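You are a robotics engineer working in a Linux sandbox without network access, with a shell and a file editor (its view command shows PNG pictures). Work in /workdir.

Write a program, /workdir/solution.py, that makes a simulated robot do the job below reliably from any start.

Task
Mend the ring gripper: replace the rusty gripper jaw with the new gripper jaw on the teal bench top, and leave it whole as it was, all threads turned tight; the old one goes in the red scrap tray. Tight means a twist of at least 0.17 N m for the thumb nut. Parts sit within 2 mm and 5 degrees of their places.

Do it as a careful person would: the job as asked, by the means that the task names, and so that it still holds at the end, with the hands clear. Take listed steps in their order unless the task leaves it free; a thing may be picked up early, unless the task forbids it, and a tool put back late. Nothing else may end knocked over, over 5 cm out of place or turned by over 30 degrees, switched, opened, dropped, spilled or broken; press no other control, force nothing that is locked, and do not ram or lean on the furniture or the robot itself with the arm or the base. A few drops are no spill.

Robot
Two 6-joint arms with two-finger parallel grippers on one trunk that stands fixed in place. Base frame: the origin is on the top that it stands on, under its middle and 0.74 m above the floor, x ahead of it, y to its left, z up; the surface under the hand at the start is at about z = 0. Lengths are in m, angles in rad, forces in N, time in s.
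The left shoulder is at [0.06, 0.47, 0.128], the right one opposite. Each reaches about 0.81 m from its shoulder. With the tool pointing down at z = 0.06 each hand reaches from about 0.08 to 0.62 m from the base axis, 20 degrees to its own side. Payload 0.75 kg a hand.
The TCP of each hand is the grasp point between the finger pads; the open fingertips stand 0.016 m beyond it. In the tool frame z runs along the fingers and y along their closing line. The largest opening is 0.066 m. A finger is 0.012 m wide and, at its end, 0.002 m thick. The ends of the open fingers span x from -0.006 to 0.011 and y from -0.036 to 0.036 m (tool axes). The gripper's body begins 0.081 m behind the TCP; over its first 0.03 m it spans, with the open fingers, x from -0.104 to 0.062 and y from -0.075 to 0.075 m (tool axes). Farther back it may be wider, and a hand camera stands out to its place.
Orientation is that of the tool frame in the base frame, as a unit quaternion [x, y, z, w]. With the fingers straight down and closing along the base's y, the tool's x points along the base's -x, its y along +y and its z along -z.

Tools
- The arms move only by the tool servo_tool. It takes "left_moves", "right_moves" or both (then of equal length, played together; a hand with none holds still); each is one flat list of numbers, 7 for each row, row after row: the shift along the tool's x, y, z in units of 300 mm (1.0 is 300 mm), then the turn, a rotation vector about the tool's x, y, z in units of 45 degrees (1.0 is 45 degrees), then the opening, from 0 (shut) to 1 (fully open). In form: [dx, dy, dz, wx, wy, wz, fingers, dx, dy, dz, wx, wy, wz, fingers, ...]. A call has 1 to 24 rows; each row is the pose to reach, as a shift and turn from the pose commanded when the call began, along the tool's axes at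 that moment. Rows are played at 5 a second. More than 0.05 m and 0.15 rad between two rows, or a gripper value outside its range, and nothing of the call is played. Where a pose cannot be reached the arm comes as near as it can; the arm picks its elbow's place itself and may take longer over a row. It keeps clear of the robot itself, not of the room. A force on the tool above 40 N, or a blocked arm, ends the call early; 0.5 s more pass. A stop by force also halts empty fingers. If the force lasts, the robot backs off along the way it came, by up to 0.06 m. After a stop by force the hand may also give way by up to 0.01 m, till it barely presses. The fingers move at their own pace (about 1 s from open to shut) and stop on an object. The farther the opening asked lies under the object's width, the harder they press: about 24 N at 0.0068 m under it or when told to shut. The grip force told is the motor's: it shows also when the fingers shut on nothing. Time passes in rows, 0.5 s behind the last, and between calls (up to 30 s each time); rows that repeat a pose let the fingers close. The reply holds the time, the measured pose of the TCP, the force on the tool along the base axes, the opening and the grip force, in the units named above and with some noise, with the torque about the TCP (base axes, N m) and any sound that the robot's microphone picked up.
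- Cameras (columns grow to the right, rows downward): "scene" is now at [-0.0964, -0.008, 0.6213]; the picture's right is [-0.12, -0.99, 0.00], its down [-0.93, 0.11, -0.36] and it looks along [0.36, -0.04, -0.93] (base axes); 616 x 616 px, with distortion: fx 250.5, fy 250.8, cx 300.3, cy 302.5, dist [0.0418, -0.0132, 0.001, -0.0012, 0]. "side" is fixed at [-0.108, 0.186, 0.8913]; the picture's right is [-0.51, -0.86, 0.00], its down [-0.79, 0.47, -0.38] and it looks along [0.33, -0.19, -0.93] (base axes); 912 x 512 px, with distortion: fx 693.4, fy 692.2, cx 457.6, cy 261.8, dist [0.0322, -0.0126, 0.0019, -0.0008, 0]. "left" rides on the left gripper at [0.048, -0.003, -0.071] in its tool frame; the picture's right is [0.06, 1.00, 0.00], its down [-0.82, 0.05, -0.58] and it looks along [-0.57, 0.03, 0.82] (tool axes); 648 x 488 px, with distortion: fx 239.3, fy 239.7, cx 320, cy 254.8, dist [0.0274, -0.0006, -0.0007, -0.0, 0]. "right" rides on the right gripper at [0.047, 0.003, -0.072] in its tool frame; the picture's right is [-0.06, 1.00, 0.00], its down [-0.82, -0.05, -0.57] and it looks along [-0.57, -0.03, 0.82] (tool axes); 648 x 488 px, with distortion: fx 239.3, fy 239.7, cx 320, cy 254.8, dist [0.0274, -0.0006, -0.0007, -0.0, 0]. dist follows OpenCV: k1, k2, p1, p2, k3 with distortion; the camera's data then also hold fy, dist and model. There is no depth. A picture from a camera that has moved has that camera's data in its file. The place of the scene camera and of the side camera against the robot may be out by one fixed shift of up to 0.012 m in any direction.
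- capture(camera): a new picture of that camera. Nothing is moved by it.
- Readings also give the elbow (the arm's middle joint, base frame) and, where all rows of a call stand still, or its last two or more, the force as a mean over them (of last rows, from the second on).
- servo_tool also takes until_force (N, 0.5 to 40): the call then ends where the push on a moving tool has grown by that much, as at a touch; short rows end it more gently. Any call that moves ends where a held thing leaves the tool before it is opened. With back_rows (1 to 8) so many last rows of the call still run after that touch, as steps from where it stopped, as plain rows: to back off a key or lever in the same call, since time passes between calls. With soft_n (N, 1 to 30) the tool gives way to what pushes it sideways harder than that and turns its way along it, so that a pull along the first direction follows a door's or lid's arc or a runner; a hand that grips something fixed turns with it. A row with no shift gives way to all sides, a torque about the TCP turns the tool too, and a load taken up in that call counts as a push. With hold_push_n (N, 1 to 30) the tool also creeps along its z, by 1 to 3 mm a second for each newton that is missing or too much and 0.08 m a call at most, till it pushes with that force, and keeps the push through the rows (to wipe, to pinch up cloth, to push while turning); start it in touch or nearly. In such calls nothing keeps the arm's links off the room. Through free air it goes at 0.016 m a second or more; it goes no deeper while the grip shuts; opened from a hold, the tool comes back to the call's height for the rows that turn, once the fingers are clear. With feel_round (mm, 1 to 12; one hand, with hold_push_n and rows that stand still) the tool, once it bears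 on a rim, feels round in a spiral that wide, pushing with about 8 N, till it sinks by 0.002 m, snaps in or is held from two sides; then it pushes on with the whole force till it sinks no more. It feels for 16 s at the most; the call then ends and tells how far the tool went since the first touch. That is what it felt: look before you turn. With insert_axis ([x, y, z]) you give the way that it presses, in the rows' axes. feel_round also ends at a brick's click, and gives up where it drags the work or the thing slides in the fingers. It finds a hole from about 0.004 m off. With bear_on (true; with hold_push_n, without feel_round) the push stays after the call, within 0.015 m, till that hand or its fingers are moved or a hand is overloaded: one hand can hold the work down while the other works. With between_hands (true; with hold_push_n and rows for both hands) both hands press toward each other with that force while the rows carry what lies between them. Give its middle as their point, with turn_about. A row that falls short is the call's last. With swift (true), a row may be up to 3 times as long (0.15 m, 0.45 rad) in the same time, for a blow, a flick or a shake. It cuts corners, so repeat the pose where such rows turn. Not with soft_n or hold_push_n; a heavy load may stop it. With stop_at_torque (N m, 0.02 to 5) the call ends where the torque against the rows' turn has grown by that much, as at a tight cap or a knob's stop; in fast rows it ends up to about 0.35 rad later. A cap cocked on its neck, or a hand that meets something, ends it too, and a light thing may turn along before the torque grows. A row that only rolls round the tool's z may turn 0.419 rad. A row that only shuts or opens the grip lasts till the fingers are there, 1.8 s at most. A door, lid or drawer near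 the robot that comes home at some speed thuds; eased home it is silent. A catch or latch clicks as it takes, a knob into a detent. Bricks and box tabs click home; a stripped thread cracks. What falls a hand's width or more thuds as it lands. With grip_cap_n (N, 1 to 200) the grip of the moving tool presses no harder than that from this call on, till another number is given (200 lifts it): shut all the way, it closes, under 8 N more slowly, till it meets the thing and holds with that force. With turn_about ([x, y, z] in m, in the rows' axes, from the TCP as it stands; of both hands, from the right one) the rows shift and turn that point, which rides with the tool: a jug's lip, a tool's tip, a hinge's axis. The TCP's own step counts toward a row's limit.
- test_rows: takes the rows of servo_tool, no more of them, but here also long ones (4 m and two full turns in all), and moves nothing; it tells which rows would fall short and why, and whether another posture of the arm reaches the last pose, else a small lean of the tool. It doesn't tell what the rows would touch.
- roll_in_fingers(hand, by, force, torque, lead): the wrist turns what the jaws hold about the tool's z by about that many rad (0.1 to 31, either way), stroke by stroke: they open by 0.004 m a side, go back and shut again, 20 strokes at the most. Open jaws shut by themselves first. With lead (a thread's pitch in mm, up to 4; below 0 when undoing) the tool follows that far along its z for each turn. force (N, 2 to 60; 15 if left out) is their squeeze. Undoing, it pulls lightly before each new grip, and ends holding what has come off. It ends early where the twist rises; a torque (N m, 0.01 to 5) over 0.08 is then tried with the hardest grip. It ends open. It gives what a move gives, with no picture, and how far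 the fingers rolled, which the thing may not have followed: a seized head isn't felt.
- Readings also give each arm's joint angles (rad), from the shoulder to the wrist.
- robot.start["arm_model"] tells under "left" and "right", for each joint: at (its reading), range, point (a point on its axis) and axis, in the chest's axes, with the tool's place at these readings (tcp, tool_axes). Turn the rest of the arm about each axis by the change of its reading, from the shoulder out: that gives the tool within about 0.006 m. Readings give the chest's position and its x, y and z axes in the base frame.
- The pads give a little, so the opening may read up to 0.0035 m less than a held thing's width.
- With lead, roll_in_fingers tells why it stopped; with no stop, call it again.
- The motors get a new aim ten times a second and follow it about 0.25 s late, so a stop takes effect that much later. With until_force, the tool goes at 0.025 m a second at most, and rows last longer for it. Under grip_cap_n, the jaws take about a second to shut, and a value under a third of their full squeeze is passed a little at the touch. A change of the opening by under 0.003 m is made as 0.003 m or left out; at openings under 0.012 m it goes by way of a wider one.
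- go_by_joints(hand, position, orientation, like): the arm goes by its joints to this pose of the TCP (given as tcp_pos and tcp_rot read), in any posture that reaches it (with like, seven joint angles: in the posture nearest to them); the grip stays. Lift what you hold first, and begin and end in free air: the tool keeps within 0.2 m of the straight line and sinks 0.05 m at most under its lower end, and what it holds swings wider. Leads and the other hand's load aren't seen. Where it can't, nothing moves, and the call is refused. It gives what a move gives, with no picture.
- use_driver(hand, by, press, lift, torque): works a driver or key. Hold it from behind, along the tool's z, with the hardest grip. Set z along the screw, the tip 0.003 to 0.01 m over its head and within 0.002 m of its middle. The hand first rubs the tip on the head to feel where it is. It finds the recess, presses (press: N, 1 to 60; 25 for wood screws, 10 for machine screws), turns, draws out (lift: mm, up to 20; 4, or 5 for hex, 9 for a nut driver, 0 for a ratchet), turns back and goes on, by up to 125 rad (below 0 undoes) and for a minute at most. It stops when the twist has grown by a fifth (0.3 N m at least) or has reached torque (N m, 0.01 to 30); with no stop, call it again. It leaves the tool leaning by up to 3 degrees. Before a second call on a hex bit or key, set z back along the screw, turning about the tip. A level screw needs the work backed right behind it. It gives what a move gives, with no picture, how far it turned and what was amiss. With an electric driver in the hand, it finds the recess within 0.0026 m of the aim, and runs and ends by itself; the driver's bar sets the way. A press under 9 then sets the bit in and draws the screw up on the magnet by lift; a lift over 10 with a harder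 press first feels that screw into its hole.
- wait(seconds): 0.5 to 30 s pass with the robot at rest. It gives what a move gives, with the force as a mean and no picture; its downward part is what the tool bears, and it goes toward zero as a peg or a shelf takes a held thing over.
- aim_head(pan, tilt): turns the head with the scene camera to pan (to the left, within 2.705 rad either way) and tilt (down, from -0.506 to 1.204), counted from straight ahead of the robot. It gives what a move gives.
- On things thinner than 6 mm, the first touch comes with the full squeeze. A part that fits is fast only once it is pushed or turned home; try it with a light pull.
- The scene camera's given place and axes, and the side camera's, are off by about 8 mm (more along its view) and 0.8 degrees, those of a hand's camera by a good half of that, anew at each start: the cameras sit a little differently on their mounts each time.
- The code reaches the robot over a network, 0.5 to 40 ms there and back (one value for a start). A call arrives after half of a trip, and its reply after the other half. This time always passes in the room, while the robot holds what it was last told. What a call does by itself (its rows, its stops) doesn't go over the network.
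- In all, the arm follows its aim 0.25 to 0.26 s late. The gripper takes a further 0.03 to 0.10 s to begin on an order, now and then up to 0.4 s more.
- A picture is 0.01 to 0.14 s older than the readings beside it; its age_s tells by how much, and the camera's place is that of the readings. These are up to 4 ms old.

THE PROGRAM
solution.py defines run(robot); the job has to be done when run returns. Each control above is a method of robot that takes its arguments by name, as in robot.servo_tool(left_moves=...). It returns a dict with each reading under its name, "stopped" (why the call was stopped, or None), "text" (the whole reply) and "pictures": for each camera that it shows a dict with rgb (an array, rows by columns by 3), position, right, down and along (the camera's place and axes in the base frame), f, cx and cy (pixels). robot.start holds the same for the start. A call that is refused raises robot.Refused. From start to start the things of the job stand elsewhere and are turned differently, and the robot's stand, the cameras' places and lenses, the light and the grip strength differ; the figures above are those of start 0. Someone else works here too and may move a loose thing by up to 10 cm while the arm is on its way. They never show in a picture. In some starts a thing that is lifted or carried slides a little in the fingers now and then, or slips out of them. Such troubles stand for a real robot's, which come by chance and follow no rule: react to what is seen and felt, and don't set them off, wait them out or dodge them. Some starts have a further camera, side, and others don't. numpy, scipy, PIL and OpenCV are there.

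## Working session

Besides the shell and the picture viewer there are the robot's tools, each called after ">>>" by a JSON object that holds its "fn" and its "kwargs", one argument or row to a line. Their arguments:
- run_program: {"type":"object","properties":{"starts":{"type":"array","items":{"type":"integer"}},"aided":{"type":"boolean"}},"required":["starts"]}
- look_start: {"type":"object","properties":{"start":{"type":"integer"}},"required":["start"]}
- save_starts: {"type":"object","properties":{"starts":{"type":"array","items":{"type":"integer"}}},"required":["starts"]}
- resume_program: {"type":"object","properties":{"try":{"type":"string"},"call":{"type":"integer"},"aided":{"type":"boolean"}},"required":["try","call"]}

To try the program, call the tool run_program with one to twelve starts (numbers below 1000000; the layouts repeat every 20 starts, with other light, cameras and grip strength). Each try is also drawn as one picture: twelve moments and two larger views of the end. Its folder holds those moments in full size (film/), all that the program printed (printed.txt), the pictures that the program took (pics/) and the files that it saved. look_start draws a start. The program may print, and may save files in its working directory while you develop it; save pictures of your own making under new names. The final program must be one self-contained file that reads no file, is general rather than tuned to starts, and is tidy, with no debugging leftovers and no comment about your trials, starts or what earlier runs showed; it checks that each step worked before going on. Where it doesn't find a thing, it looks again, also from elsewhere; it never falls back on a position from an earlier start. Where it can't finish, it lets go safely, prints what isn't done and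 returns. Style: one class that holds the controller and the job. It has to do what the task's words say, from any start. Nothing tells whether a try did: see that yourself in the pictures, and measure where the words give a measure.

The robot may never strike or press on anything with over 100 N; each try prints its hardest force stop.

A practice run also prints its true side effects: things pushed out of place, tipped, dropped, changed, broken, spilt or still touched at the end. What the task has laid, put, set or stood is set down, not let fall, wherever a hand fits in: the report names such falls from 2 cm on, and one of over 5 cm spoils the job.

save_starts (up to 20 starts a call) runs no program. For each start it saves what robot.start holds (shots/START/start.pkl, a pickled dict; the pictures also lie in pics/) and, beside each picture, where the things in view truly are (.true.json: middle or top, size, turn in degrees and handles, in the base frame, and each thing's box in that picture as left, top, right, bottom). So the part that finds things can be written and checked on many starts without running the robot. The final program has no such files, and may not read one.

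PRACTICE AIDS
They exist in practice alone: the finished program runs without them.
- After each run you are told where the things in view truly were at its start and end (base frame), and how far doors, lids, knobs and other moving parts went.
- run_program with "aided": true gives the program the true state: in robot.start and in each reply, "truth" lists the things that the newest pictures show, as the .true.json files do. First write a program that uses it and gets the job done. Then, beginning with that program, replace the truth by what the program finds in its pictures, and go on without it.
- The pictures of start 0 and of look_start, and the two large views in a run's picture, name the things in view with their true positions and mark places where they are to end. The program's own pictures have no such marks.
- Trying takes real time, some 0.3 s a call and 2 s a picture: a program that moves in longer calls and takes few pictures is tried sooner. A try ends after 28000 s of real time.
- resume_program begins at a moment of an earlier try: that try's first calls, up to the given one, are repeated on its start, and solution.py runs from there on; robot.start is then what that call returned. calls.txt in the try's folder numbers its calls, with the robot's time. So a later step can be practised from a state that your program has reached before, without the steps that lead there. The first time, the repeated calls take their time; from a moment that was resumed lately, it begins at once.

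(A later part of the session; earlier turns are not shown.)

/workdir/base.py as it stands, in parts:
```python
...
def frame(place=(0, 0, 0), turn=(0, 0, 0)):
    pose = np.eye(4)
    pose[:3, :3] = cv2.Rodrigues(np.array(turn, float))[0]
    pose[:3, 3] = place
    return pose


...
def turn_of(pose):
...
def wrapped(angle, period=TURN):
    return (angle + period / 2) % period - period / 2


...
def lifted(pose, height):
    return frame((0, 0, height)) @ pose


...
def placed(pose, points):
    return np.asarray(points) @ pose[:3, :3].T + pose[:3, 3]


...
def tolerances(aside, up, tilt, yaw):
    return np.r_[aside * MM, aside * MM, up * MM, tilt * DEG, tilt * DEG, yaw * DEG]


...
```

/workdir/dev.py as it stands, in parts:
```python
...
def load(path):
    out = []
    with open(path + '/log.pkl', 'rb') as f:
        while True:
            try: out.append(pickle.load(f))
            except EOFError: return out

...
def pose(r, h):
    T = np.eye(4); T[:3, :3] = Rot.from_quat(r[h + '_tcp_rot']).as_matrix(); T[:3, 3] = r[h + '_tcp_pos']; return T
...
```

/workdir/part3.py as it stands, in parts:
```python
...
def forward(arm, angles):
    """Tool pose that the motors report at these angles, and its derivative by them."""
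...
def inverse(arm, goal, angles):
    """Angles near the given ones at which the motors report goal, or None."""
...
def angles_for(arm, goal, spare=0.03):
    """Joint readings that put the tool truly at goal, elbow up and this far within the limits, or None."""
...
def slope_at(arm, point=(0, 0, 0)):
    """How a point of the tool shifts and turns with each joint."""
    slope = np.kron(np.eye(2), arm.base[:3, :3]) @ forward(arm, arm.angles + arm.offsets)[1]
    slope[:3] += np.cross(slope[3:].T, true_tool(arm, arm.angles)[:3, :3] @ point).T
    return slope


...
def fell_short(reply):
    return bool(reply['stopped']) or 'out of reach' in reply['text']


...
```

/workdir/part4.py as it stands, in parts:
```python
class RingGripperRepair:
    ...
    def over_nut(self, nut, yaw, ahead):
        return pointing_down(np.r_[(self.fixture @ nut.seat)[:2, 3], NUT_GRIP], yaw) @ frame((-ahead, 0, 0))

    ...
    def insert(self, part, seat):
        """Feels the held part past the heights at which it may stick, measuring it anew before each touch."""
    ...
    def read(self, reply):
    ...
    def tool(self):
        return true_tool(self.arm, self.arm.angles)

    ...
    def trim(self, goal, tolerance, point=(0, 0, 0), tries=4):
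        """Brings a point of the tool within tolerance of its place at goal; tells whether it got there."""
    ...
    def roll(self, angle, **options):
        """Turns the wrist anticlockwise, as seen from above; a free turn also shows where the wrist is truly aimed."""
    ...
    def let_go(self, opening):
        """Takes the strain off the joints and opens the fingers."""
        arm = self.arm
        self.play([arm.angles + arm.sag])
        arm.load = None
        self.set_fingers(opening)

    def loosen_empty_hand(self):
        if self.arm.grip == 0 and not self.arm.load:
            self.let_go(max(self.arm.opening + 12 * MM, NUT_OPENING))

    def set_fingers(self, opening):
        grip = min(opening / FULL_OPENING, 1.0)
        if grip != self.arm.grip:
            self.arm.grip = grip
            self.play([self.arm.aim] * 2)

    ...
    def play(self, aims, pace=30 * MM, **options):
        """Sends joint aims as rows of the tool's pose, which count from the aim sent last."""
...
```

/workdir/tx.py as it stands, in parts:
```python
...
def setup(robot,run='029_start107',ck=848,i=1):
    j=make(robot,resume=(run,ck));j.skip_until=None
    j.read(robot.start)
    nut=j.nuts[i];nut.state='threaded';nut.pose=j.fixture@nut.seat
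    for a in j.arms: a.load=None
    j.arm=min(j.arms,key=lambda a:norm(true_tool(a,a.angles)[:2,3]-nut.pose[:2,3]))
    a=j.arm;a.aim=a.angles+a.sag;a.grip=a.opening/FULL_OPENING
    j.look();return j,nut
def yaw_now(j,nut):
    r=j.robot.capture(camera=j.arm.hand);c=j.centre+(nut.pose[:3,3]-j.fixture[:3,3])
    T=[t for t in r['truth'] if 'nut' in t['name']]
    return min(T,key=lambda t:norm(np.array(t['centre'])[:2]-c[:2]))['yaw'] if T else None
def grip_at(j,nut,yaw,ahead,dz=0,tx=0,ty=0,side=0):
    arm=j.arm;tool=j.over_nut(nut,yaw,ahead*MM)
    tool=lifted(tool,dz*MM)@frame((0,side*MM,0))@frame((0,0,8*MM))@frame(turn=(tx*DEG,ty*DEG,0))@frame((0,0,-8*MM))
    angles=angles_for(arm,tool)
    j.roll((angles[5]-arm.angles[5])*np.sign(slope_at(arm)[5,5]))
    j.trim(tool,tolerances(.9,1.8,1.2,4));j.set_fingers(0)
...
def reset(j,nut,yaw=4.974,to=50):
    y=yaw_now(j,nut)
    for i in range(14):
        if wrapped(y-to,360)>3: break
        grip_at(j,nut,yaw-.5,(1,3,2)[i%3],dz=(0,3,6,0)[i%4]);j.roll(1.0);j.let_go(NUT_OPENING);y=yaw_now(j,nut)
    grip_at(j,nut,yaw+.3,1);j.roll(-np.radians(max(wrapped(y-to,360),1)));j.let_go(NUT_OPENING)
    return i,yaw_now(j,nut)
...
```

>>> {"fn": "resume_program", "kwargs": {
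  "try": "029_start107",
  "call": 943,
  "aided": true
}}

```text
start 107: the program crashed; ended at 1624 s after 498 calls; force stops 1, the hardest at 40 N; side effects: head nut is still touched; picture: runs/033_start107/film.png
truly, at the start (base frame, m): gripper jaw middle [0.324, 0.161, 0.024], turned -156.0 degrees; gripper jaw middle [0.272, 0.043, 0.066], turned 30.0 degrees; gripper jaw middle [0.228, 0.043, 0.066], turned 150.0 degrees; jaw cover middle [0.25, 0.03, 0.072], turned -90.0 degrees; guard ring middle [0.25, 0.03, 0.075], turned -90.0 degrees; thumb nut middle [0.289, 0.008, 0.086], turned -90.0 degrees; thumb nut middle [0.25, 0.075, 0.086], turned -90.0 degrees; thumb nut middle [0.211, 0.008, 0.086], turned -90.0 degrees; rusty gripper jaw middle [0.25, 0.005, 0.066], turned -90.0 degrees; red scrap tray top [0.147, -0.201, 0.004], turned -96.0 degrees; leaflet middle [0.503, 0.026, 0.133], turned -90.0 degrees; scrap tray middle [0.147, -0.201, 0.015], turned -96.0 degrees
truly, at the end (base frame, m): gripper jaw middle [0.25, 0.004, 0.066], turned -89.0 degrees; gripper jaw middle [0.272, 0.043, 0.066], turned 30.0 degrees; gripper jaw middle [0.228, 0.043, 0.066], turned 150.0 degrees; jaw cover middle [0.25, 0.03, 0.072], turned -90.0 degrees; guard ring middle [0.25, 0.029, 0.075], turned -90.0 degrees; thumb nut middle [0.199, 0.16, 0.017], turned 4.0 degrees; thumb nut middle [0.25, 0.075, 0.086], turned 171.0 degrees; thumb nut middle [0.211, 0.008, 0.086], turned 36.0 degrees; rusty gripper jaw middle [0.146, -0.202, 0.028], turned 0.0 degrees; red scrap tray top [0.147, -0.201, 0.004], turned -96.0 degrees; scrap tray middle [0.147, -0.201, 0.015], turned -96.0 degrees; leaflet middle [0.503, 0.026, 0.133],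 turned -90.0 degrees
left hand): the torque grew by the amount asked; the commanded pose is now the measured one -0.1
ramp 0.13 0.05 from 56.0 to 39.0 turned -20 stopped in row 8 (left hand): the torque grew by the amount asked; the commanded pose is now the measured one -0.11
ramp 0.15 0.05 from 56.0 to 38.0 turned -57 None 0.08
ramp 0.17 0.05 from 56.0 to 38.0 turned -57 None 0.1
ramp 0.19 0.05 from 57.0 to 38.0 turned -56 None 0.16
ramp 0.22 0.05 from 57.0 to 38.0 turned -57 None 0.1
ramp 0.15 0.33 from 56.0 to 37.0 turned -57 None 0.11
ramp 0.17 0.33 from 57.0 to 37.0 turned -56 None 0.13
ramp 0.19 0.33 from 56.0 to 37.0 turned -56 None 0.09
ramp 0.22 0.33 from 57.0 to 37.0 turned -56 None 0.17
ramp 0.25 0.33 from 57.0 to 37.0 turned -57 None 0.1
rif 0.17 40.0 the grip shut on nothing ['time_s: 1620.5', 'fingers rolled: 2.618', 'strokes: 2', 'stopped: the grip shut on nothing']
Traceback (most recent call last):
  File "solution.py", line 16, in run
    reset(j,nut,to=70);grip_at(j,nut,4.974,3)
    ~~~~~^^^^^^^^^^^^^
  File "/workdir/tx.py", line 38, in reset
    grip_at(j,nut,yaw-.5,(1,3,2)[i%3],dz=(0,3,6,0)[i%4]);j.roll(1.0);j.let_go(NUT_OPENING);y=yaw_now(j,nut)
    ~~~~~~~^^^^^^^^^^^^^^^^^^^^^^^^^^^^^^^^^^^^^^^^^^^^^
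  File "/workdir/tx.py", line 19, in grip_at
    j.trim(tool,tolerances(.9,1.8,1.2,4));j.set_fingers(0)
    ~~~~~~^^^^^^^^^^^^^^^^^^^^^^^^^^^^^^^
  File "/workdir/job.py", line 1550, in trim
    self.run_joints([self.arm.angles + fine_step(self.arm, miss, tolerance, point)])
    ~~~~~~~~~~~~~~~^^^^^^^^^^^^^^^^^^^^^^^^^^^^^^^^^^^^^^^^^^^^^^^^^^^^^^^^^^^^^^^^^
  File "/workdir/job.py", line 1605, in run_joints
    if fell_short(self.play(aims, pace)):
                  ~~~~~~~~~^^^^^^^^^^^^
  File "/workdir/devjob.py", line 81, in play
    if not(self.hazard and a.load and a.grip==0): return super().play(aims,pace,**o)
                                                         ~~~~~~~~~~~~^^^^^^^^^^^^^^^
  File "/workdir/job.py", line 1638, in play
    self.check_reply(reply)
    ~~~~~~~~~~~~~~~~^^^^^^^
  File "/workdir/job.py", line 1650, in check_reply
    raise Trouble(why)
job.Trouble: stopped in row 1 (left hand): the force on the tool passed its limit at 40 N (the readings are from after the stop); the commanded pose is now the measured one
```

```bash
cd /workdir && cat runs/033_start107/printed.txt | cut -c1-500
```

```text
free -0.055 0.03 [0.04 0.06 0.   0.06 0.   0.01 0.04 0.04 0.06 0.04 0.05 0.   0.01 0.04]
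free -0.03 0.016 [ 0.   -0.    0.03  0.02  0.03  0.02  0.02  0.02 -0.02  0.02 -0.    0.03  0.01  0.02]
free -0.1 0.016 [-0.    0.02  0.04 -0.    0.01 -0.    0.02  0.03  0.04  0.01  0.02 -0.01  0.02  0.03]
slip -0.055 0.153 [0.11 0.14 0.18 0.18 0.09 0.11 0.17 0.16 0.25 0.19 0.2  0.14 0.06 0.12] 32.0
slip -0.03 0.133 [0.1  0.11 0.15 0.15 0.2  0.1  0.12 0.14 0.1  0.13 0.08 0.14 0.12 0.14] 32.0
slip -0.1 0.144 [0.16 0.15 0.09 0.13 0.22 0.13 0.12 0.08 0.15 0.14 0.14 0.21 0.16 0.16] 31.0
running 0.051 [0.05 0.08 0.08 0.07 0.06 0.07 0.07 0.03 0.04 0.02 0.05 0.01] 63.0
ramp 0.06 0.05 from 57.0 to 42.0 turned -14 stopped in row 6 (left hand): the torque grew by the amount asked; the commanded pose is now the measured one -0.13
ramp 0.1 0.05 from 56.0 to 40.0 turned -16 stopped in row 7 (left hand): the torque grew by the amount asked; the commanded pose is now the measured one -0.1
ramp 0.13 0.05 from 56.0 to 39.0 turned -20 stopped in row 8 (left hand): the torque grew by the amount asked; the commanded pose is now the measured one -0.11
ramp 0.15 0.05 from 56.0 to 38.0 turned -57 None 0.08
ramp 0.17 0.05 from 56.0 to 38.0 turned -57 None 0.1
ramp 0.19 0.05 from 57.0 to 38.0 turned -56 None 0.16
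ramp 0.22 0.05 from 57.0 to 38.0 turned -57 None 0.1
ramp 0.15 0.33 from 56.0 to 37.0 turned -57 None 0.11
ramp 0.17 0.33 from 57.0 to 37.0 turned -56 None 0.13
ramp 0.19 0.33 from 56.0 to 37.0 turned -56 None 0.09
ramp 0.22 0.33 from 57.0 to 37.0 turned -56 None 0.17
ramp 0.25 0.33 from 57.0 to 37.0 turned -57 None 0.1
rif 0.17 40.0 the grip shut on nothing ['time_s: 1620.5', 'fingers rolled: 2.618', 'strokes: 2', 'stopped: the grip shut on nothing']
Traceback (most recent call last):
  File "solution.py", line 16, in run
    reset(j,nut,to=70);grip_at(j,nut,4.974,3)
    ~~~~~^^^^^^^^^^^^^
  File "/workdir/tx.py", line 38, in reset
    grip_at(j,nut,yaw-.5,(1,3,2)[i%3],dz=(0,3,6,0)[i%4]);j.roll(1.0);j.let_go(NUT_OPENING);y=yaw_now(j,nut)
    ~~~~~~~^^^^^^^^^^^^^^^^^^^^^^^^^^^^^^^^^^^^^^^^^^^^^
  File "/workdir/tx.py", line 19, in grip_at
    j.trim(tool,tolerances(.9,1.8,1.2,4));j.set_fingers(0)
    ~~~~~~^^^^^^^^^^^^^^^^^^^^^^^^^^^^^^^
  File "/workdir/job.py", line 1550, in trim
    self.run_joints([self.arm.angles + fine_step(self.arm, miss, tolerance, point)])
    ~~~~~~~~~~~~~~~^^^^^^^^^^^^^^^^^^^^^^^^^^^^^^^^^^^^^^^^^^^^^^^^^^^^^^^^^^^^^^^^^
  File "/workdir/job.py", line 1605, in run_joints
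    if fell_short(self.play(aims, pace)):
                  ~~~~~~~~~^^^^^^^^^^^^
  File "/workdir/devjob.py", line 81, in play
    if not(self.hazard and a.load and a.grip==0): return super().play(aims,pace,**o)
                                                         ~~~~~~~~~~~~^^^^^^^^^^^^^^^
  File "/workdir/job.py", line 1638, in play
    self.check_reply(reply)
    ~~~~~~~~~~~~~~~~^^^^^^^
  File "/workdir/job.py", line 1650, in check_reply
    raise Trouble(why)
job.Trouble: stopped in row 1 (left hand): the force on the tool passed its limit at 40 N (the readings are from after the stop); the commanded pose is now the measured one
```

```bash
cd /workdir && cat >> tx.py <<'E'

def combo(j,nut,label,roll=.8,tx=0,ty=0,shift=(0,0,0),rows=6,pre=0,yaw=4.974,n=2,swift=False,ahead=3,dz=0,to=50):
    i,y0=reset(j,nut,to=to);out=[y0];tq=[];arm=j.arm
    for _ in range(n):
        grip_at(j,nut,yaw+roll/2,ahead,dz=dz);w0=arm.opening
        T0=forward(arm,arm.aim)[0];moves=[];P=frame((ahead*MM,0,7*MM))
        for c in range(1,rows+1):
            f=c/rows;g=min(1,max(0,(f-pre)/(1-pre))) if pre>=0 else min(1,f/-pre)
            S=frame(np.array(shift)*MM*g)@P@frame(turn=(tx*DEG*g,ty*DEG*g,0))@frame(turn=(0,0,roll*f))@inv(P)
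            moves+=[*(S[:3,3]/.3),*(turn_of(S)/(np.pi/4)),0]
        r=j.read(j.robot.servo_tool(**{arm.hand+'_moves':[float(x) for x in moves]},**(dict(swift=True) if swift else {})))
        arm.aim=arm.angles if fell_short(r) else inverse(arm,T0@S,arm.angles)
        off=placed(inv(j.tool()),nut.pose[:3,3]+(0,0,.028))*1e3
        tq.append((r[arm.hand+'_wrist_torque'][2],w0,r[arm.hand+'_width'],off.round(1).tolist(),r['stopped']))
        j.let_go(NUT_OPENING);out.append(yaw_now(j,nut))
    print(label,dict(roll=roll,tx=tx,ty=ty,shift=shift,rows=rows,pre=pre,ahead=ahead,dz=dz,swift=swift),'yaws',out,tq,flush=True)
E
cat > solution.py <<'E'
import sys; sys.path.insert(0,"/workdir")
from tx import *
def run(robot):
    j,nut=setup(robot)
    for k in [{},dict(tx=6),dict(tx=-6),dict(tx=10,pre=.4),dict(tx=-10,pre=.4),dict(ty=8),dict(shift=(0,0,-8)),dict(shift=(0,0,8)),
              dict(shift=(0,6,0)),dict(shift=(0,-6,0)),dict(shift=(0,12,0)),dict(ahead=-4,shift=(-8,0,0)),dict(ahead=-6,shift=(-10,0,0)),dict(ahead=-2),
              dict(tx=10,rows=3,swift=True,pre=.3),dict(dz=-6),dict(dz=-6,shift=(0,0,-10))]:
        try: combo(j,nut,'',**k)
        except Exception as e: print(k,repr(e));j.loosen_empty_hand()
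E
```

```text
(no output)
```

>>> {"fn": "resume_program", "kwargs": {
  "try": "029_start107",
  "call": 943,
  "aided": true
}}

```text
start 107: the program ran to its end; ended at 1860 s after 799 calls; force stops 1, the hardest at 40 N; side effects: none; picture: runs/034_start107/film.png
truly, at the start (base frame, m): gripper jaw middle [0.324, 0.161, 0.024], turned -156.0 degrees; gripper jaw middle [0.272, 0.043, 0.066], turned 30.0 degrees; gripper jaw middle [0.228, 0.043, 0.066], turned 150.0 degrees; jaw cover middle [0.25, 0.03, 0.072], turned -90.0 degrees; guard ring middle [0.25, 0.03, 0.075], turned -90.0 degrees; thumb nut middle [0.289, 0.008, 0.086], turned -90.0 degrees; thumb nut middle [0.25, 0.075, 0.086], turned -90.0 degrees; thumb nut middle [0.211, 0.008, 0.086], turned -90.0 degrees; rusty gripper jaw middle [0.25, 0.005, 0.066], turned -90.0 degrees; red scrap tray top [0.147, -0.201, 0.004], turned -96.0 degrees; leaflet middle [0.503, 0.026, 0.133], turned -90.0 degrees; scrap tray middle [0.147, -0.201, 0.015], turned -96.0 degrees
truly, at the end (base frame, m): gripper jaw middle [0.25, 0.004, 0.066], turned -89.0 degrees; gripper jaw middle [0.272, 0.043, 0.066], turned 30.0 degrees; gripper jaw middle [0.228, 0.043, 0.066], turned 150.0 degrees; jaw cover middle [0.25, 0.03, 0.072], turned -90.0 degrees; guard ring middle [0.25, 0.029, 0.075], turned -90.0 degrees; thumb nut middle [0.199, 0.16, 0.017], turned 4.0 degrees; thumb nut middle [0.25, 0.075, 0.086], turned 171.0 degrees; thumb nut middle [0.211, 0.008, 0.086], turned 38.0 degrees; rusty gripper jaw middle [0.146, -0.202, 0.028], turned 0.0 degrees; red scrap tray top [0.147, -0.201, 0.004], turned -96.0 degrees; scrap tray middle [0.147, -0.201, 0.015],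 turned -96.0 degrees; leaflet middle [0.503, 0.026, 0.133], turned -90.0 degrees
10.3], None)]
 {'roll': 0.8, 'tx': 0, 'ty': 0, 'shift': (0, 0, 8), 'rows': 6, 'pre': 0, 'ahead': 3, 'dz': 0, 'swift': False} yaws [51.0, 38.0, 38.0] [(0.09, 0.0209, 0.0209, [4.6, 0.2, 5.6], None), (0.12, 0.0209, 0.0209, [3.9, 0.1, 4.2], None)]
 {'roll': 0.8, 'tx': 0, 'ty': 0, 'shift': (0, 6, 0), 'rows': 6, 'pre': 0, 'ahead': 3, 'dz': 0, 'swift': False} yaws [50.0, 38.0, 38.0] [(0.12, 0.0209, 0.0209, [2.9, 0.0, 6.0], None), (0.15, 0.0209, 0.0209, [3.1, 0.0, 5.9], None)]
 {'roll': 0.8, 'tx': 0, 'ty': 0, 'shift': (0, -6, 0), 'rows': 6, 'pre': 0, 'ahead': 3, 'dz': 0, 'swift': False} yaws [50.0, 38.0, 38.0] [(0.1, 0.0209, 0.0209, [3.8, 0.2, 9.4], None), (0.18, 0.0209, 0.0209, [5.2, 0.0, 6.1], None)]
 {'roll': 0.8, 'tx': 0, 'ty': 0, 'shift': (0, 12, 0), 'rows': 6, 'pre': 0, 'ahead': 3, 'dz': 0, 'swift': False} yaws [50.0, 38.0, 38.0] [(0.18, 0.0209, 0.0209, [1.3, 0.1, 5.1], None), (0.01, 0.0209, 0.0207, [-0.2, -0.1, 1.1], None)]
 {'roll': 0.8, 'tx': 0, 'ty': 0, 'shift': (-8, 0, 0), 'rows': 6, 'pre': 0, 'ahead': -4, 'dz': 0, 'swift': False} yaws [49.0, 35.0, 31.0] [(0.17, 0.02, 0.0172, [-9.9, 0.5, 11.5], None), (0.09, 0.0205, 0.018, [-9.1, -0.1, 5.8], None)]
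 {'roll': 0.8, 'tx': 0, 'ty': 0, 'shift': (-10, 0, 0), 'rows': 6, 'pre': 0, 'ahead': -6, 'dz': 0, 'swift': False} yaws [35.0, 34.0, 31.0] [(-0.07, 0.0198, 0.0, [-18.1, -2.0, 6.6], 'stopped in row 6 (left hand): the force on the tool passed its limit at 40 N (the readings are from after the stop); the commanded pose is now the measured one'), (-0.09, 0.0202, 0.0194, [-7.5, -0.0, 7.6], None)]
 {'roll': 0.8, 'tx': 0, 'ty': 0, 'shift': (0, 0, 0), 'rows': 6, 'pre': 0, 'ahead': -2, 'dz': 0, 'swift': False} yaws [34.0, 34.0, 34.0] [(0.09, 0.0209, 0.0196, [-6.6, -0.0, 8.1], None), (0.15, 0.0209, 0.0207, [-3.1, 0.2, 6.6], None)]
 {'roll': 0.8, 'tx': 10, 'ty': 0, 'shift': (0, 0, 0), 'rows': 3, 'pre': 0.3, 'ahead': 3, 'dz': 0, 'swift': True} yaws [50.0, 38.0, 37.0] [(0.05, 0.0209, 0.0213, [2.3, -0.3, 5.1], None), (-0.02, 0.0209, 0.0202, [5.2, -0.3, -0.3], None)]
 {'roll': 0.8, 'tx': 0, 'ty': 0, 'shift': (0, 0, 0), 'rows': 6, 'pre': 0, 'ahead': 3, 'dz': -6, 'swift': False} yaws [50.0, 38.0, 38.0] [(0.01, 0.0209, 0.0194, [3.2, 0.0, -1.3], None), (0.11, 0.0207, 0.0207, [3.8, -0.1, 0.9], None)]
 {'roll': 0.8, 'tx': 0, 'ty': 0, 'shift': (0, 0, -10), 'rows': 6, 'pre': 0, 'ahead': 3, 'dz': -6, 'swift': False} yaws [50.0, 38.0, 38.0] [(0.1, 0.0209, 0.0209, [0.9, 0.2, 4.9], None), (0.14, 0.0207, 0.0207, [2.8, -0.0, 1.1], None)]
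```

```bash
cd /workdir && cat runs/034_start107/printed.txt | sed "s/'//g; s/, None//g" | cut -c1-260
```

```text
 {roll: 0.8, tx: 0, ty: 0, shift: (0, 0, 0), rows: 6, pre: 0, ahead: 3, dz: 0, swift: False} yaws [50.0, 38.0, 37.0] [(0.13, 0.0209, 0.0209, [3.9, 0.1, 8.4]), (0.17, 0.0209, 0.0209, [3.8, -0.0, 5.5])]
 {roll: 0.8, tx: 6, ty: 0, shift: (0, 0, 0), rows: 6, pre: 0, ahead: 3, dz: 0, swift: False} yaws [50.0, 40.0, 38.0] [(0.08, 0.0209, 0.0209, [5.4, -0.1, 5.7]), (0.05, 0.0209, 0.0209, [5.6, -0.4, 2.4])]
 {roll: 0.8, tx: -6, ty: 0, shift: (0, 0, 0), rows: 6, pre: 0, ahead: 3, dz: 0, swift: False} yaws [50.0, 39.0, 39.0] [(0.12, 0.0209, 0.0213, [3.0, 0.1, 12.1]), (0.06, 0.0209, 0.0209, [0.5, -0.2, 16.8])]
 {roll: 0.8, tx: 10, ty: 0, shift: (0, 0, 0), rows: 6, pre: 0.4, ahead: 3, dz: 0, swift: False} yaws [50.0, 38.0, 38.0] [(0.07, 0.0209, 0.0216, [3.3, -0.4, 8.2]), (0.01, 0.0209, 0.0185, [1.4, -0.6, -5.2])]
 {roll: 0.8, tx: -10, ty: 0, shift: (0, 0, 0), rows: 6, pre: 0.4, ahead: 3, dz: 0, swift: False} yaws [50.0, 38.0, 38.0] [(0.11, 0.0209, 0.022, [2.3, 0.1, 9.4]), (0.04, 0.0209, 0.0209, [0.2, -0.3, 18.2])]
 {roll: 0.8, tx: 0, ty: 8, shift: (0, 0, 0), rows: 6, pre: 0, ahead: 3, dz: 0, swift: False} yaws [50.0, 39.0, 38.0] [(0.11, 0.0209, 0.0213, [2.7, 0.0, 12.4]), (0.08, 0.0209, 0.0209, [1.5, -0.4, 3.3])]
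 {roll: 0.8, tx: 0, ty: 0, shift: (0, 0, -8), rows: 6, pre: 0, ahead: 3, dz: 0, swift: False} yaws [50.0, 38.0, 38.0] [(0.15, 0.0209, 0.0209, [1.8, 0.1, 7.8]), (0.09, 0.0209, 0.0209, [2.6, -0.0, 10.3])]
 {roll: 0.8, tx: 0, ty: 0, shift: (0, 0, 8), rows: 6, pre: 0, ahead: 3, dz: 0, swift: False} yaws [51.0, 38.0, 38.0] [(0.09, 0.0209, 0.0209, [4.6, 0.2, 5.6]), (0.12, 0.0209, 0.0209, [3.9, 0.1, 4.2])]
 {roll: 0.8, tx: 0, ty: 0, shift: (0, 6, 0), rows: 6, pre: 0, ahead: 3, dz: 0, swift: False} yaws [50.0, 38.0, 38.0] [(0.12, 0.0209, 0.0209, [2.9, 0.0, 6.0]), (0.15, 0.0209, 0.0209, [3.1, 0.0, 5.9])]
 {roll: 0.8, tx: 0, ty: 0, shift: (0, -6, 0), rows: 6, pre: 0, ahead: 3, dz: 0, swift: False} yaws [50.0, 38.0, 38.0] [(0.1, 0.0209, 0.0209, [3.8, 0.2, 9.4]), (0.18, 0.0209, 0.0209, [5.2, 0.0, 6.1])]
 {roll: 0.8, tx: 0, ty: 0, shift: (0, 12, 0), rows: 6, pre: 0, ahead: 3, dz: 0, swift: False} yaws [50.0, 38.0, 38.0] [(0.18, 0.0209, 0.0209, [1.3, 0.1, 5.1]), (0.01, 0.0209, 0.0207, [-0.2, -0.1, 1.1])]
 {roll: 0.8, tx: 0, ty: 0, shift: (-8, 0, 0), rows: 6, pre: 0, ahead: -4, dz: 0, swift: False} yaws [49.0, 35.0, 31.0] [(0.17, 0.02, 0.0172, [-9.9, 0.5, 11.5]), (0.09, 0.0205, 0.018, [-9.1, -0.1, 5.8])]
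 {roll: 0.8, tx: 0, ty: 0, shift: (-10, 0, 0), rows: 6, pre: 0, ahead: -6, dz: 0, swift: False} yaws [35.0, 34.0, 31.0] [(-0.07, 0.0198, 0.0, [-18.1, -2.0, 6.6], stopped in row 6 (left hand): the force on the tool passed its limit at 40 N (the readings are fro
 {roll: 0.8, tx: 0, ty: 0, shift: (0, 0, 0), rows: 6, pre: 0, ahead: -2, dz: 0, swift: False} yaws [34.0, 34.0, 34.0] [(0.09, 0.0209, 0.0196, [-6.6, -0.0, 8.1]), (0.15, 0.0209, 0.0207, [-3.1, 0.2, 6.6])]
 {roll: 0.8, tx: 10, ty: 0, shift: (0, 0, 0), rows: 3, pre: 0.3, ahead: 3, dz: 0, swift: True} yaws [50.0, 38.0, 37.0] [(0.05, 0.0209, 0.0213, [2.3, -0.3, 5.1]), (-0.02, 0.0209, 0.0202, [5.2, -0.3, -0.3])]
 {roll: 0.8, tx: 0, ty: 0, shift: (0, 0, 0), rows: 6, pre: 0, ahead: 3, dz: -6, swift: False} yaws [50.0, 38.0, 38.0] [(0.01, 0.0209, 0.0194, [3.2, 0.0, -1.3]), (0.11, 0.0207, 0.0207, [3.8, -0.1, 0.9])]
 {roll: 0.8, tx: 0, ty: 0, shift: (0, 0, -10), rows: 6, pre: 0, ahead: 3, dz: -6, swift: False} yaws [50.0, 38.0, 38.0] [(0.1, 0.0209, 0.0209, [0.9, 0.2, 4.9]), (0.14, 0.0207, 0.0207, [2.8, -0.0, 1.1])]
```

```bash
cd /workdir && python - <<'E'
import pickle,glob,numpy as np,os
s=pickle.load(open(sorted(glob.glob('shots/*/start.pkl'))[2],'rb'))
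print([k for k in s]);print(s['text'][:1500])
def it(run):
    with open(run+'/log.pkl','rb') as f:
        while True:
            try: yield pickle.load(f)
            except EOFError: return
seen=set()
for run in sorted(glob.glob('runs/02[1-9]_start*'),reverse=True):
    st=run.split('start')[1]
    if st in seen or not os.path.exists(run+'/log.pkl') or os.path.getsize(run+'/log.pkl')<2e7: continue
    G={'left':[],'right':[]}
    for kind,a,b,c in it(run):
        if kind=='servo_tool':
            for h in G:
                if h+'_moves' in a and a[h+'_moves'][-1]==0 and b[h+'_width']>.01: G[h].append(b[h+'_gripper_force'])
    seen.add(st);print(st,{h:(round(float(np.median(g)),1),len(g)) for h,g in G.items() if g},flush=True)
E
```

```text
['stopped', 'text', 'time_s', 'left_tcp_pos', 'left_tcp_rot', 'left_contact_force', 'left_wrist_torque', 'left_width', 'left_gripper_force', 'left_joint angles', 'left_elbow', 'right_tcp_pos', 'right_tcp_rot', 'right_contact_force', 'right_wrist_torque', 'right_width', 'right_gripper_force', 'right_joint angles', 'right_elbow', 'chest position', 'chest axes', 'head pan, tilt', 'pictures', 'arm_model']
time_s: 0.0
left_tcp_pos: [0.2771, 0.0863, 0.2822]
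left_tcp_rot: [0.001, 1.0, 0.005, -0.004]
left_contact_force: [-0.4, -0.2, -0.8]
left_wrist_torque: [-0.01, -0.05, -0.04]
left_width: 0.066
left_gripper_force: 0.0
left_joint angles: [1.056, 0.346, 0.0, 0.913, 0.0, 1.895, 1.054]
left_elbow: [0.1383, 0.333, 0.39]
right_tcp_pos: [0.3148, -0.163, 0.277]
right_tcp_rot: [-0.001, 1.0, -0.003, -0.003]
right_contact_force: [0.5, 0.4, -0.7]
right_wrist_torque: [-0.02, 0.03, 0.0]
right_width: 0.066
right_gripper_force: 0.0
right_joint angles: [0.878, 0.164, 0.0, 1.197, 0.002, 1.791, 0.874]
right_elbow: [0.1289, -0.3869, 0.414]
chest position: [-0.0001, 0.0, 0.128]
chest axes: [[1.0, 0.0, 0.0], [0.0, 1.0, 0.0], [0.0, 0.0, 1.0]]
head pan, tilt: [-0.225, 1.171]
111 {'left': (33.0, 401), 'right': (32.9, 14)}
110 {'left': (33.0, 160), 'right': (33.0, 48)}
109 {'left': (33.0, 445), 'right': (32.8, 14)}
108 {'left': (33.0, 528), 'right': (33.1, 14)}
107 {'left': (21.0, 2272), 'right': (20.9, 15)}
106 {'left': (29.0, 460), 'right': (29.0, 16)}
105 {'left': (24.0, 518), 'right': (24.1, 14)}
104 {'left': (33.0, 383), 'right': (33.0, 156)}
103 {'left': (28.2, 22), 'right': (28.0, 307)}
102 {'right': (33.0, 479)}
101 {'left': (33.0, 414), 'right': (33.0, 18)}
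100 {'left': (33.0, 436), 'right': (33.0, 15)}
27 {'left': (32.0, 132)}
8 {'left': (23.0, 512), 'right': (23.0, 15)}
34 {'left': (26.8, 16), 'right': (27.0, 393)}
33 {'left': (33.0, 454), 'right': (32.9, 15)}
32 {'left': (33.0, 471), 'right': (33.2, 15)}
26 {'left': (33.0, 452), 'right': (33.0, 15)}
21 {'left': (27.0, 396), 'right': (27.0, 16)}
20 {'left': (33.0, 483), 'right': (33.1, 15)}
18 {'left': (33.0, 399), 'right': (32.9, 17)}
17 {'left': (29.0, 436), 'right': (29.0, 15)}
15 {'left': (22.0, 525), 'right': (22.0, 14)}
10 {'left': (23.0, 469), 'right': (23.0, 58)}
9 {'left': (26.0, 409), 'right': (25.9, 14)}
5 {'left': (30.0, 462), 'right': (30.0, 14)}
4 {'left': (33.0, 367), 'right': (33.0, 35)}
3 {'left': (33.0, 14), 'right': (33.0, 417)}
2 {'right': (22.0, 416)}
19 {'left': (33.0, 536), 'right': (32.9, 15)}
16 {'left': (33.0, 33), 'right': (33.0, 398)}
11 {'left': (33.0, 432), 'right': (33.2, 16)}
1 {'left': (33.0, 527), 'right': (33.1, 15)}
6 {'left': (33.0, 422), 'right': (33.0, 16)}
14 {'left': (31.0, 25), 'right': (31.0, 379)}
13 {'left': (26.0, 433), 'right': (25.8, 13)}
0 {'left': (23.9, 373), 'right': (24.0, 15)}
```

```bash
cd /workdir && cat >> tx.py <<'E'

def place(j,nut,yaw,ahead,dz=0):
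    arm=j.arm;tool=lifted(j.over_nut(nut,yaw,ahead*MM),dz*MM);angles=angles_for(arm,tool)
    j.roll((angles[5]-arm.angles[5])*np.sign(slope_at(arm)[5,5]));j.trim(tool,tolerances(.7,1.5,1.2,4))
def stroke(j,nut,yaw,size,ahead,dz=0,shut=12,row=.401,**opts):
    arm=j.arm;place(j,nut,yaw-size/2,ahead,dz);j.set_fingers(shut*MM);h=arm.hand
    xo=lambda:round(float(placed(inv(j.tool()),nut.pose[:3,3])[0]*1e3),1)
    x0,g=xo(),j.last[h+'_gripper_force']
    count=int(np.ceil(abs(size)/row));step=np.eye(6)[5]*size*np.sign(slope_at(arm)[5,5])
    r=j.play([arm.aim+step*(c+1)/count for c in range(count)],**opts)
    s=f"[x {x0}>{xo()} w{r[h+'_width']*1e3:.1f} G{g:.0f} T{r[h+'_wrist_torque'][2]}{' STOP' if r['stopped'] else ''}]"
    j.let_go(NUT_OPENING);return yaw_now(j,nut),s
def reset2(j,nut,yaw=4.974,to=48):
    y=yaw_now(j,nut)
    for i in range(20):
        if wrapped(y-to,360)>3: break
        y,s=stroke(j,nut,yaw,.8,(1,-3,-4,-2,-5)[i%5])
    y,s=stroke(j,nut,yaw,-np.radians(max(wrapped(y-to,360),1)),2)
    return i,y
def trial3(j,nut,ahead,size=.8,n=4,yaw=4.974,**k):
    i,y=reset2(j,nut);print('ahead',ahead,size,k,'undo',i,'from',y,end=': ')
    for _ in range(n): print(*stroke(j,nut,yaw,-size,ahead,**k),end=' ')
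    print(flush=True)
E
cat > solution.py <<'E'
import sys; sys.path.insert(0,"/workdir")
from tx import *
def run(robot):
    j,nut=setup(robot)
    for a,k in [(3,{}),(-1,{}),(-2,{}),(-3,{}),(-4,{}),(-5.5,{}),(-2,dict(dz=-3)),(-4,dict(dz=-3)),(-6,dict(dz=-3)),(-1,dict(dz=4)),(-3,dict(dz=4)),
                (8,{}),(10,{}),(12,{}),(-3,dict(size=.4)),(-5,dict(size=.4)),(10,dict(size=.4))]:
        try: trial3(j,nut,a,**k)
        except Exception as e: print(a,k,repr(e)[:90]);j.let_go(NUT_OPENING)
E
```

```text
(no output)
```

>>> {"fn": "resume_program", "kwargs": {
  "try": "029_start107",
  "call": 943,
  "aided": true
}}

```text
start 107: the program ran to its end; ended at 1977 s after 989 calls; force stops 0; side effects: none; picture: runs/035_start107/film.png
truly, at the start (base frame, m): gripper jaw middle [0.324, 0.161, 0.024], turned -156.0 degrees; gripper jaw middle [0.272, 0.043, 0.066], turned 30.0 degrees; gripper jaw middle [0.228, 0.043, 0.066], turned 150.0 degrees; jaw cover middle [0.25, 0.03, 0.072], turned -90.0 degrees; guard ring middle [0.25, 0.03, 0.075], turned -90.0 degrees; thumb nut middle [0.289, 0.008, 0.086], turned -90.0 degrees; thumb nut middle [0.25, 0.075, 0.086], turned -90.0 degrees; thumb nut middle [0.211, 0.008, 0.086], turned -90.0 degrees; rusty gripper jaw middle [0.25, 0.005, 0.066], turned -90.0 degrees; red scrap tray top [0.147, -0.201, 0.004], turned -96.0 degrees; leaflet middle [0.503, 0.026, 0.133], turned -90.0 degrees; scrap tray middle [0.147, -0.201, 0.015], turned -96.0 degrees
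truly, at the end (base frame, m): gripper jaw middle [0.25, 0.004, 0.066], turned -89.0 degrees; gripper jaw middle [0.272, 0.043, 0.066], turned 30.0 degrees; gripper jaw middle [0.228, 0.043, 0.066], turned 150.0 degrees; jaw cover middle [0.25, 0.03, 0.072], turned -90.0 degrees; guard ring middle [0.25, 0.029, 0.075], turned -90.0 degrees; thumb nut middle [0.199, 0.16, 0.017], turned 4.0 degrees; thumb nut middle [0.25, 0.075, 0.086], turned 171.0 degrees; thumb nut middle [0.211, 0.008, 0.086], turned 35.0 degrees; rusty gripper jaw middle [0.146, -0.202, 0.028], turned 0.0 degrees; red scrap tray top [0.147, -0.201, 0.004], turned -96.0 degrees; scrap tray middle [0.147, -0.201, 0.015], turned -96.0 degrees; leaflet middle [0.503, 0.026, 0.133], turned -90.0 degrees
1] 33.0 [x -1.8>-3.5 w20.9 G20 T0.15] 
ahead -3 0.8 {} undo 2 from 48.0: 38.0 [x -3.4>-7.5 w19.6 G19 T0.17] 35.0 [x -3.4>-5.8 w20.5 G18 T0.08] 35.0 [x -5.7>-10.7 w17.6 G17 T0.13] 34.0 [x -3.0>-7.0 w19.8 G18 T0.13] 
ahead -4 0.8 {} undo 2 from 48.0: 36.0 [x -2.4>-6.8 w19.8 G19 T0.18] 35.0 [x -4.5>-10.6 w17.8 G19 T0.11] 35.0 [x -3.0>-3.5 w20.9 G17 T0.12] 34.0 [x -4.3>-9.8 w18.0 G18 T0.14] 
ahead -5.5 0.8 {} undo 2 from 49.0: 36.0 [x -6.1>-10.4 w17.6 G16 T0.14] 33.0 [x -4.5>-9.7 w18.0 G18 T0.14] 33.0 [x -5.6>-9.4 w18.0 G17 T0.1] 33.0 [x -7.3>-12.5 w16.5 G21 T0.09] 
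ahead -2 0.8 {'dz': -3} undo 2 from 49.0: 37.0 [x -2.9>-7.0 w19.8 G19 T0.15] 36.0 [x -2.7>-6.9 w19.8 G19 T0.16] 33.0 [x -2.1>-2.7 w20.9 G19 T0.08] 33.0 [x -2.3>-3.5 w20.9 G19 T0.11] 
ahead -4 0.8 {'dz': -3} undo 1 from 48.0: 37.0 [x -5.8>-11.5 w17.6 G18 T0.15] 36.0 [x -3.6>-6.6 w19.6 G18 T0.11] 36.0 [x -6.3>-11.1 w17.4 G18 T0.19] 34.0 [x -4.7>-10.0 w17.8 G17 T0.14] 
ahead -6 0.8 {'dz': -3} undo 3 from 48.0: 37.0 [x -5.8>-10.6 w17.4 G17 T0.04] 36.0 [x -6.6>-11.5 w16.7 G21 T0.09] 35.0 [x -8.0>-13.3 w15.0 G21 T0.17] 35.0 [x -7.5>-14.1 w14.1 G21 T0.09] 
ahead -1 0.8 {'dz': 4} undo 4 from 48.0: 35.0 [x -1.8>-7.0 w19.8 G19 T0.09] 33.0 [x -0.8>-3.3 w20.9 G20 T0.14] 31.0 [x -0.6>-2.7 w21.1 G19 T0.02] 30.0 [x -1.1>-2.6 w20.9 G19 T0.1] 
ahead -3 0.8 {'dz': 4} undo 4 from 49.0: 36.0 [x -2.8>-6.2 w19.8 G19 T0.15] 35.0 [x -2.0>-4.1 w20.7 G19 T0.04] 33.0 [x -3.0>-8.8 w18.5 G19 T0.13] 33.0 [x -2.4>-6.4 w19.8 G20 T0.06] 
ahead 8 0.8 {} undo 3 from 49.0: 35.0 [x 8.6>12.9 w20.0 G19 T0.1] 35.0 [x 9.4>13.6 w19.6 G19 T0.15] 8 {} Trouble('stopped in row 1 (left hand): the held thing left the tool; the commanded pose is
ahead 10 0.8 {} undo 3 from 49.0: 10 {} Trouble('stopped in row 1 (left hand): the held thing left the tool; the commanded pose is
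ahead 12 0.8 {} undo 1 from 48.0: 37.0 [x 9.2>13.0 w19.4 G19 T0.16] 12 {} Trouble('stopped in row 2 (left hand): the held thing left the tool; the commanded pose is
ahead -3 0.4 {} undo 1 from 48.0: 38.0 [x -2.5>-4.8 w20.9 G19 T0.06] 37.0 [x -3.7>-5.7 w20.7 G19 T0.12] 37.0 [x -3.2>-5.5 w20.7 G19 T0.17] 37.0 [x -2.7>-4.4 w20.9 G18 T0.2] 
ahead -5 0.4 {} undo 1 from 48.0: 40.0 [x -5.8>-8.0 w19.4 G17 T0.12] 39.0 [x -5.4>-6.0 w20.0 G17 T0.06] 38.0 [x -7.3>-9.8 w18.3 G21 T0.06] 38.0 [x -4.6>-6.5 w20.0 G18 T0.06] 
ahead 10 0.4 {} undo 1 from 48.0: 38.0 [x 9.7>11.5 w20.5 G18 T0.06] 37.0 [x 8.7>10.6 w20.9 G19 T0.24] 36.0 [x 8.7>10.2 w20.9 G19 T0.22] 35.0 [x 9.4>11.1 w20.5 G20 T0.18]
```

```bash
cd /workdir && cat runs/035_start107/printed.txt | sed "s/'//g; s/\.0 / /g; s/ G21//g" | cut -c1-260
```

```text
ahead 3 0.8 {} undo 3 from 49.0: 37 [x 2.1>2.5 w20.9 G19 T0.11] 37 [x 5.0>4.6 w20.9 G19 T0.12] 37 [x 3.5>3 w20.9 G19 T0.1] 37 [x 4.2>4 w20.9 G19 T0.12] 
ahead -1 0.8 {} undo 1 from 49.0: 34 [x -1.1>-6.1 w20 G19 T0.07] 34 [x -0.2>0.3 w20.9 G18 T0.11] 34 [x -0.4>-3.2 w20.9 G19 T0.1] 34 [x -1.1>-3.8 w20.7 G20 T0.11] 
ahead -2 0.8 {} undo 2 from 48.0: 33 [x -2.1>-3.2 w20.9 G19 T0.12] 33 [x -1.7>-3.7 w20.9 G19 T0.14] 33 [x -3.9>-6.9 w19.8 G18 T0.1] 33 [x -1.8>-3.5 w20.9 G20 T0.15] 
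ahead -3 0.8 {} undo 2 from 48.0: 38 [x -3.4>-7.5 w19.6 G19 T0.17] 35 [x -3.4>-5.8 w20.5 G18 T0.08] 35 [x -5.7>-10.7 w17.6 G17 T0.13] 34 [x -3.0>-7 w19.8 G18 T0.13] 
ahead -4 0.8 {} undo 2 from 48.0: 36 [x -2.4>-6.8 w19.8 G19 T0.18] 35 [x -4.5>-10.6 w17.8 G19 T0.11] 35 [x -3.0>-3.5 w20.9 G17 T0.12] 34 [x -4.3>-9.8 w18 G18 T0.14] 
ahead -5.5 0.8 {} undo 2 from 49.0: 36 [x -6.1>-10.4 w17.6 G16 T0.14] 33 [x -4.5>-9.7 w18 G18 T0.14] 33 [x -5.6>-9.4 w18 G17 T0.1] 33 [x -7.3>-12.5 w16.5 T0.09] 
ahead -2 0.8 {dz: -3} undo 2 from 49.0: 37 [x -2.9>-7 w19.8 G19 T0.15] 36 [x -2.7>-6.9 w19.8 G19 T0.16] 33 [x -2.1>-2.7 w20.9 G19 T0.08] 33 [x -2.3>-3.5 w20.9 G19 T0.11] 
ahead -4 0.8 {dz: -3} undo 1 from 48.0: 37 [x -5.8>-11.5 w17.6 G18 T0.15] 36 [x -3.6>-6.6 w19.6 G18 T0.11] 36 [x -6.3>-11.1 w17.4 G18 T0.19] 34 [x -4.7>-10 w17.8 G17 T0.14] 
ahead -6 0.8 {dz: -3} undo 3 from 48.0: 37 [x -5.8>-10.6 w17.4 G17 T0.04] 36 [x -6.6>-11.5 w16.7 T0.09] 35 [x -8.0>-13.3 w15 T0.17] 35 [x -7.5>-14.1 w14.1 T0.09] 
ahead -1 0.8 {dz: 4} undo 4 from 48.0: 35 [x -1.8>-7 w19.8 G19 T0.09] 33 [x -0.8>-3.3 w20.9 G20 T0.14] 31 [x -0.6>-2.7 w21.1 G19 T0.02] 30 [x -1.1>-2.6 w20.9 G19 T0.1] 
ahead -3 0.8 {dz: 4} undo 4 from 49.0: 36 [x -2.8>-6.2 w19.8 G19 T0.15] 35 [x -2.0>-4.1 w20.7 G19 T0.04] 33 [x -3.0>-8.8 w18.5 G19 T0.13] 33 [x -2.4>-6.4 w19.8 G20 T0.06] 
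ahead 8 0.8 {} undo 3 from 49.0: 35 [x 8.6>12.9 w20 G19 T0.1] 35 [x 9.4>13.6 w19.6 G19 T0.15] 8 {} Trouble(stopped in row 1 (left hand): the held thing left the tool; the commanded pose is
ahead 10 0.8 {} undo 3 from 49.0: 10 {} Trouble(stopped in row 1 (left hand): the held thing left the tool; the commanded pose is
ahead 12 0.8 {} undo 1 from 48.0: 37 [x 9.2>13 w19.4 G19 T0.16] 12 {} Trouble(stopped in row 2 (left hand): the held thing left the tool; the commanded pose is
ahead -3 0.4 {} undo 1 from 48.0: 38 [x -2.5>-4.8 w20.9 G19 T0.06] 37 [x -3.7>-5.7 w20.7 G19 T0.12] 37 [x -3.2>-5.5 w20.7 G19 T0.17] 37 [x -2.7>-4.4 w20.9 G18 T0.2] 
ahead -5 0.4 {} undo 1 from 48.0: 40 [x -5.8>-8 w19.4 G17 T0.12] 39 [x -5.4>-6 w20 G17 T0.06] 38 [x -7.3>-9.8 w18.3 T0.06] 38 [x -4.6>-6.5 w20 G18 T0.06] 
ahead 10 0.4 {} undo 1 from 48.0: 38 [x 9.7>11.5 w20.5 G18 T0.06] 37 [x 8.7>10.6 w20.9 G19 T0.24] 36 [x 8.7>10.2 w20.9 G19 T0.22] 35 [x 9.4>11.1 w20.5 G20 T0.18] 
```

```bash
cd /workdir && sed -i "s/ G{g:.0f} T/ G{r[h+'_gripper_force']:.0f} T/" tx.py && cat >> tx.py <<'E'
def sweep(j,nut,aheads,size=.8,yaw=4.974,full=False,**k):
    i,y=reset2(j,nut);print('sweep',aheads,size,k,'undo',i,'from',y,end=': ')
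    for a in aheads:
        try:
            y,s=stroke(j,nut,yaw,-size,a,**k);print(y,s if full else s.split()[1]+('!' if 'STOP' in s else ''),end=' ')
        except Trouble as e: print('X',end=' ');j.let_go(NUT_OPENING)
    print(flush=True)
E
cat > solution.py <<'E'
import sys; sys.path.insert(0,"/workdir")
from tx import *
def run(robot):
    j,nut=setup(robot);A=(.5,-.5,-1.5,-2.5)*2
    for k in [dict(dz=4,shut=10,full=True),dict(dz=4,shut=10,stop_at_torque=.17),dict(dz=2,shut=10,stop_at_torque=.17),dict(dz=6,shut=10,stop_at_torque=.17),dict(dz=0,shut=10,stop_at_torque=.17),
              dict(dz=4,shut=10,size=.4,stop_at_torque=.17),dict(dz=4,shut=10,size=1.2,stop_at_torque=.17),dict(dz=4,shut=10,row=.135,stop_at_torque=.17),
              dict(dz=4,shut=10,yaw=3.3,stop_at_torque=.17),dict(dz=4,shut=10,yaw=6.6,stop_at_torque=.17),dict(dz=4,shut=5,stop_at_torque=.17)]:
        try: sweep(j,nut,A,**k)
        except Exception as e: print(k,repr(e)[:90]);j.let_go(NUT_OPENING)
E
```

```text
(no output)
```

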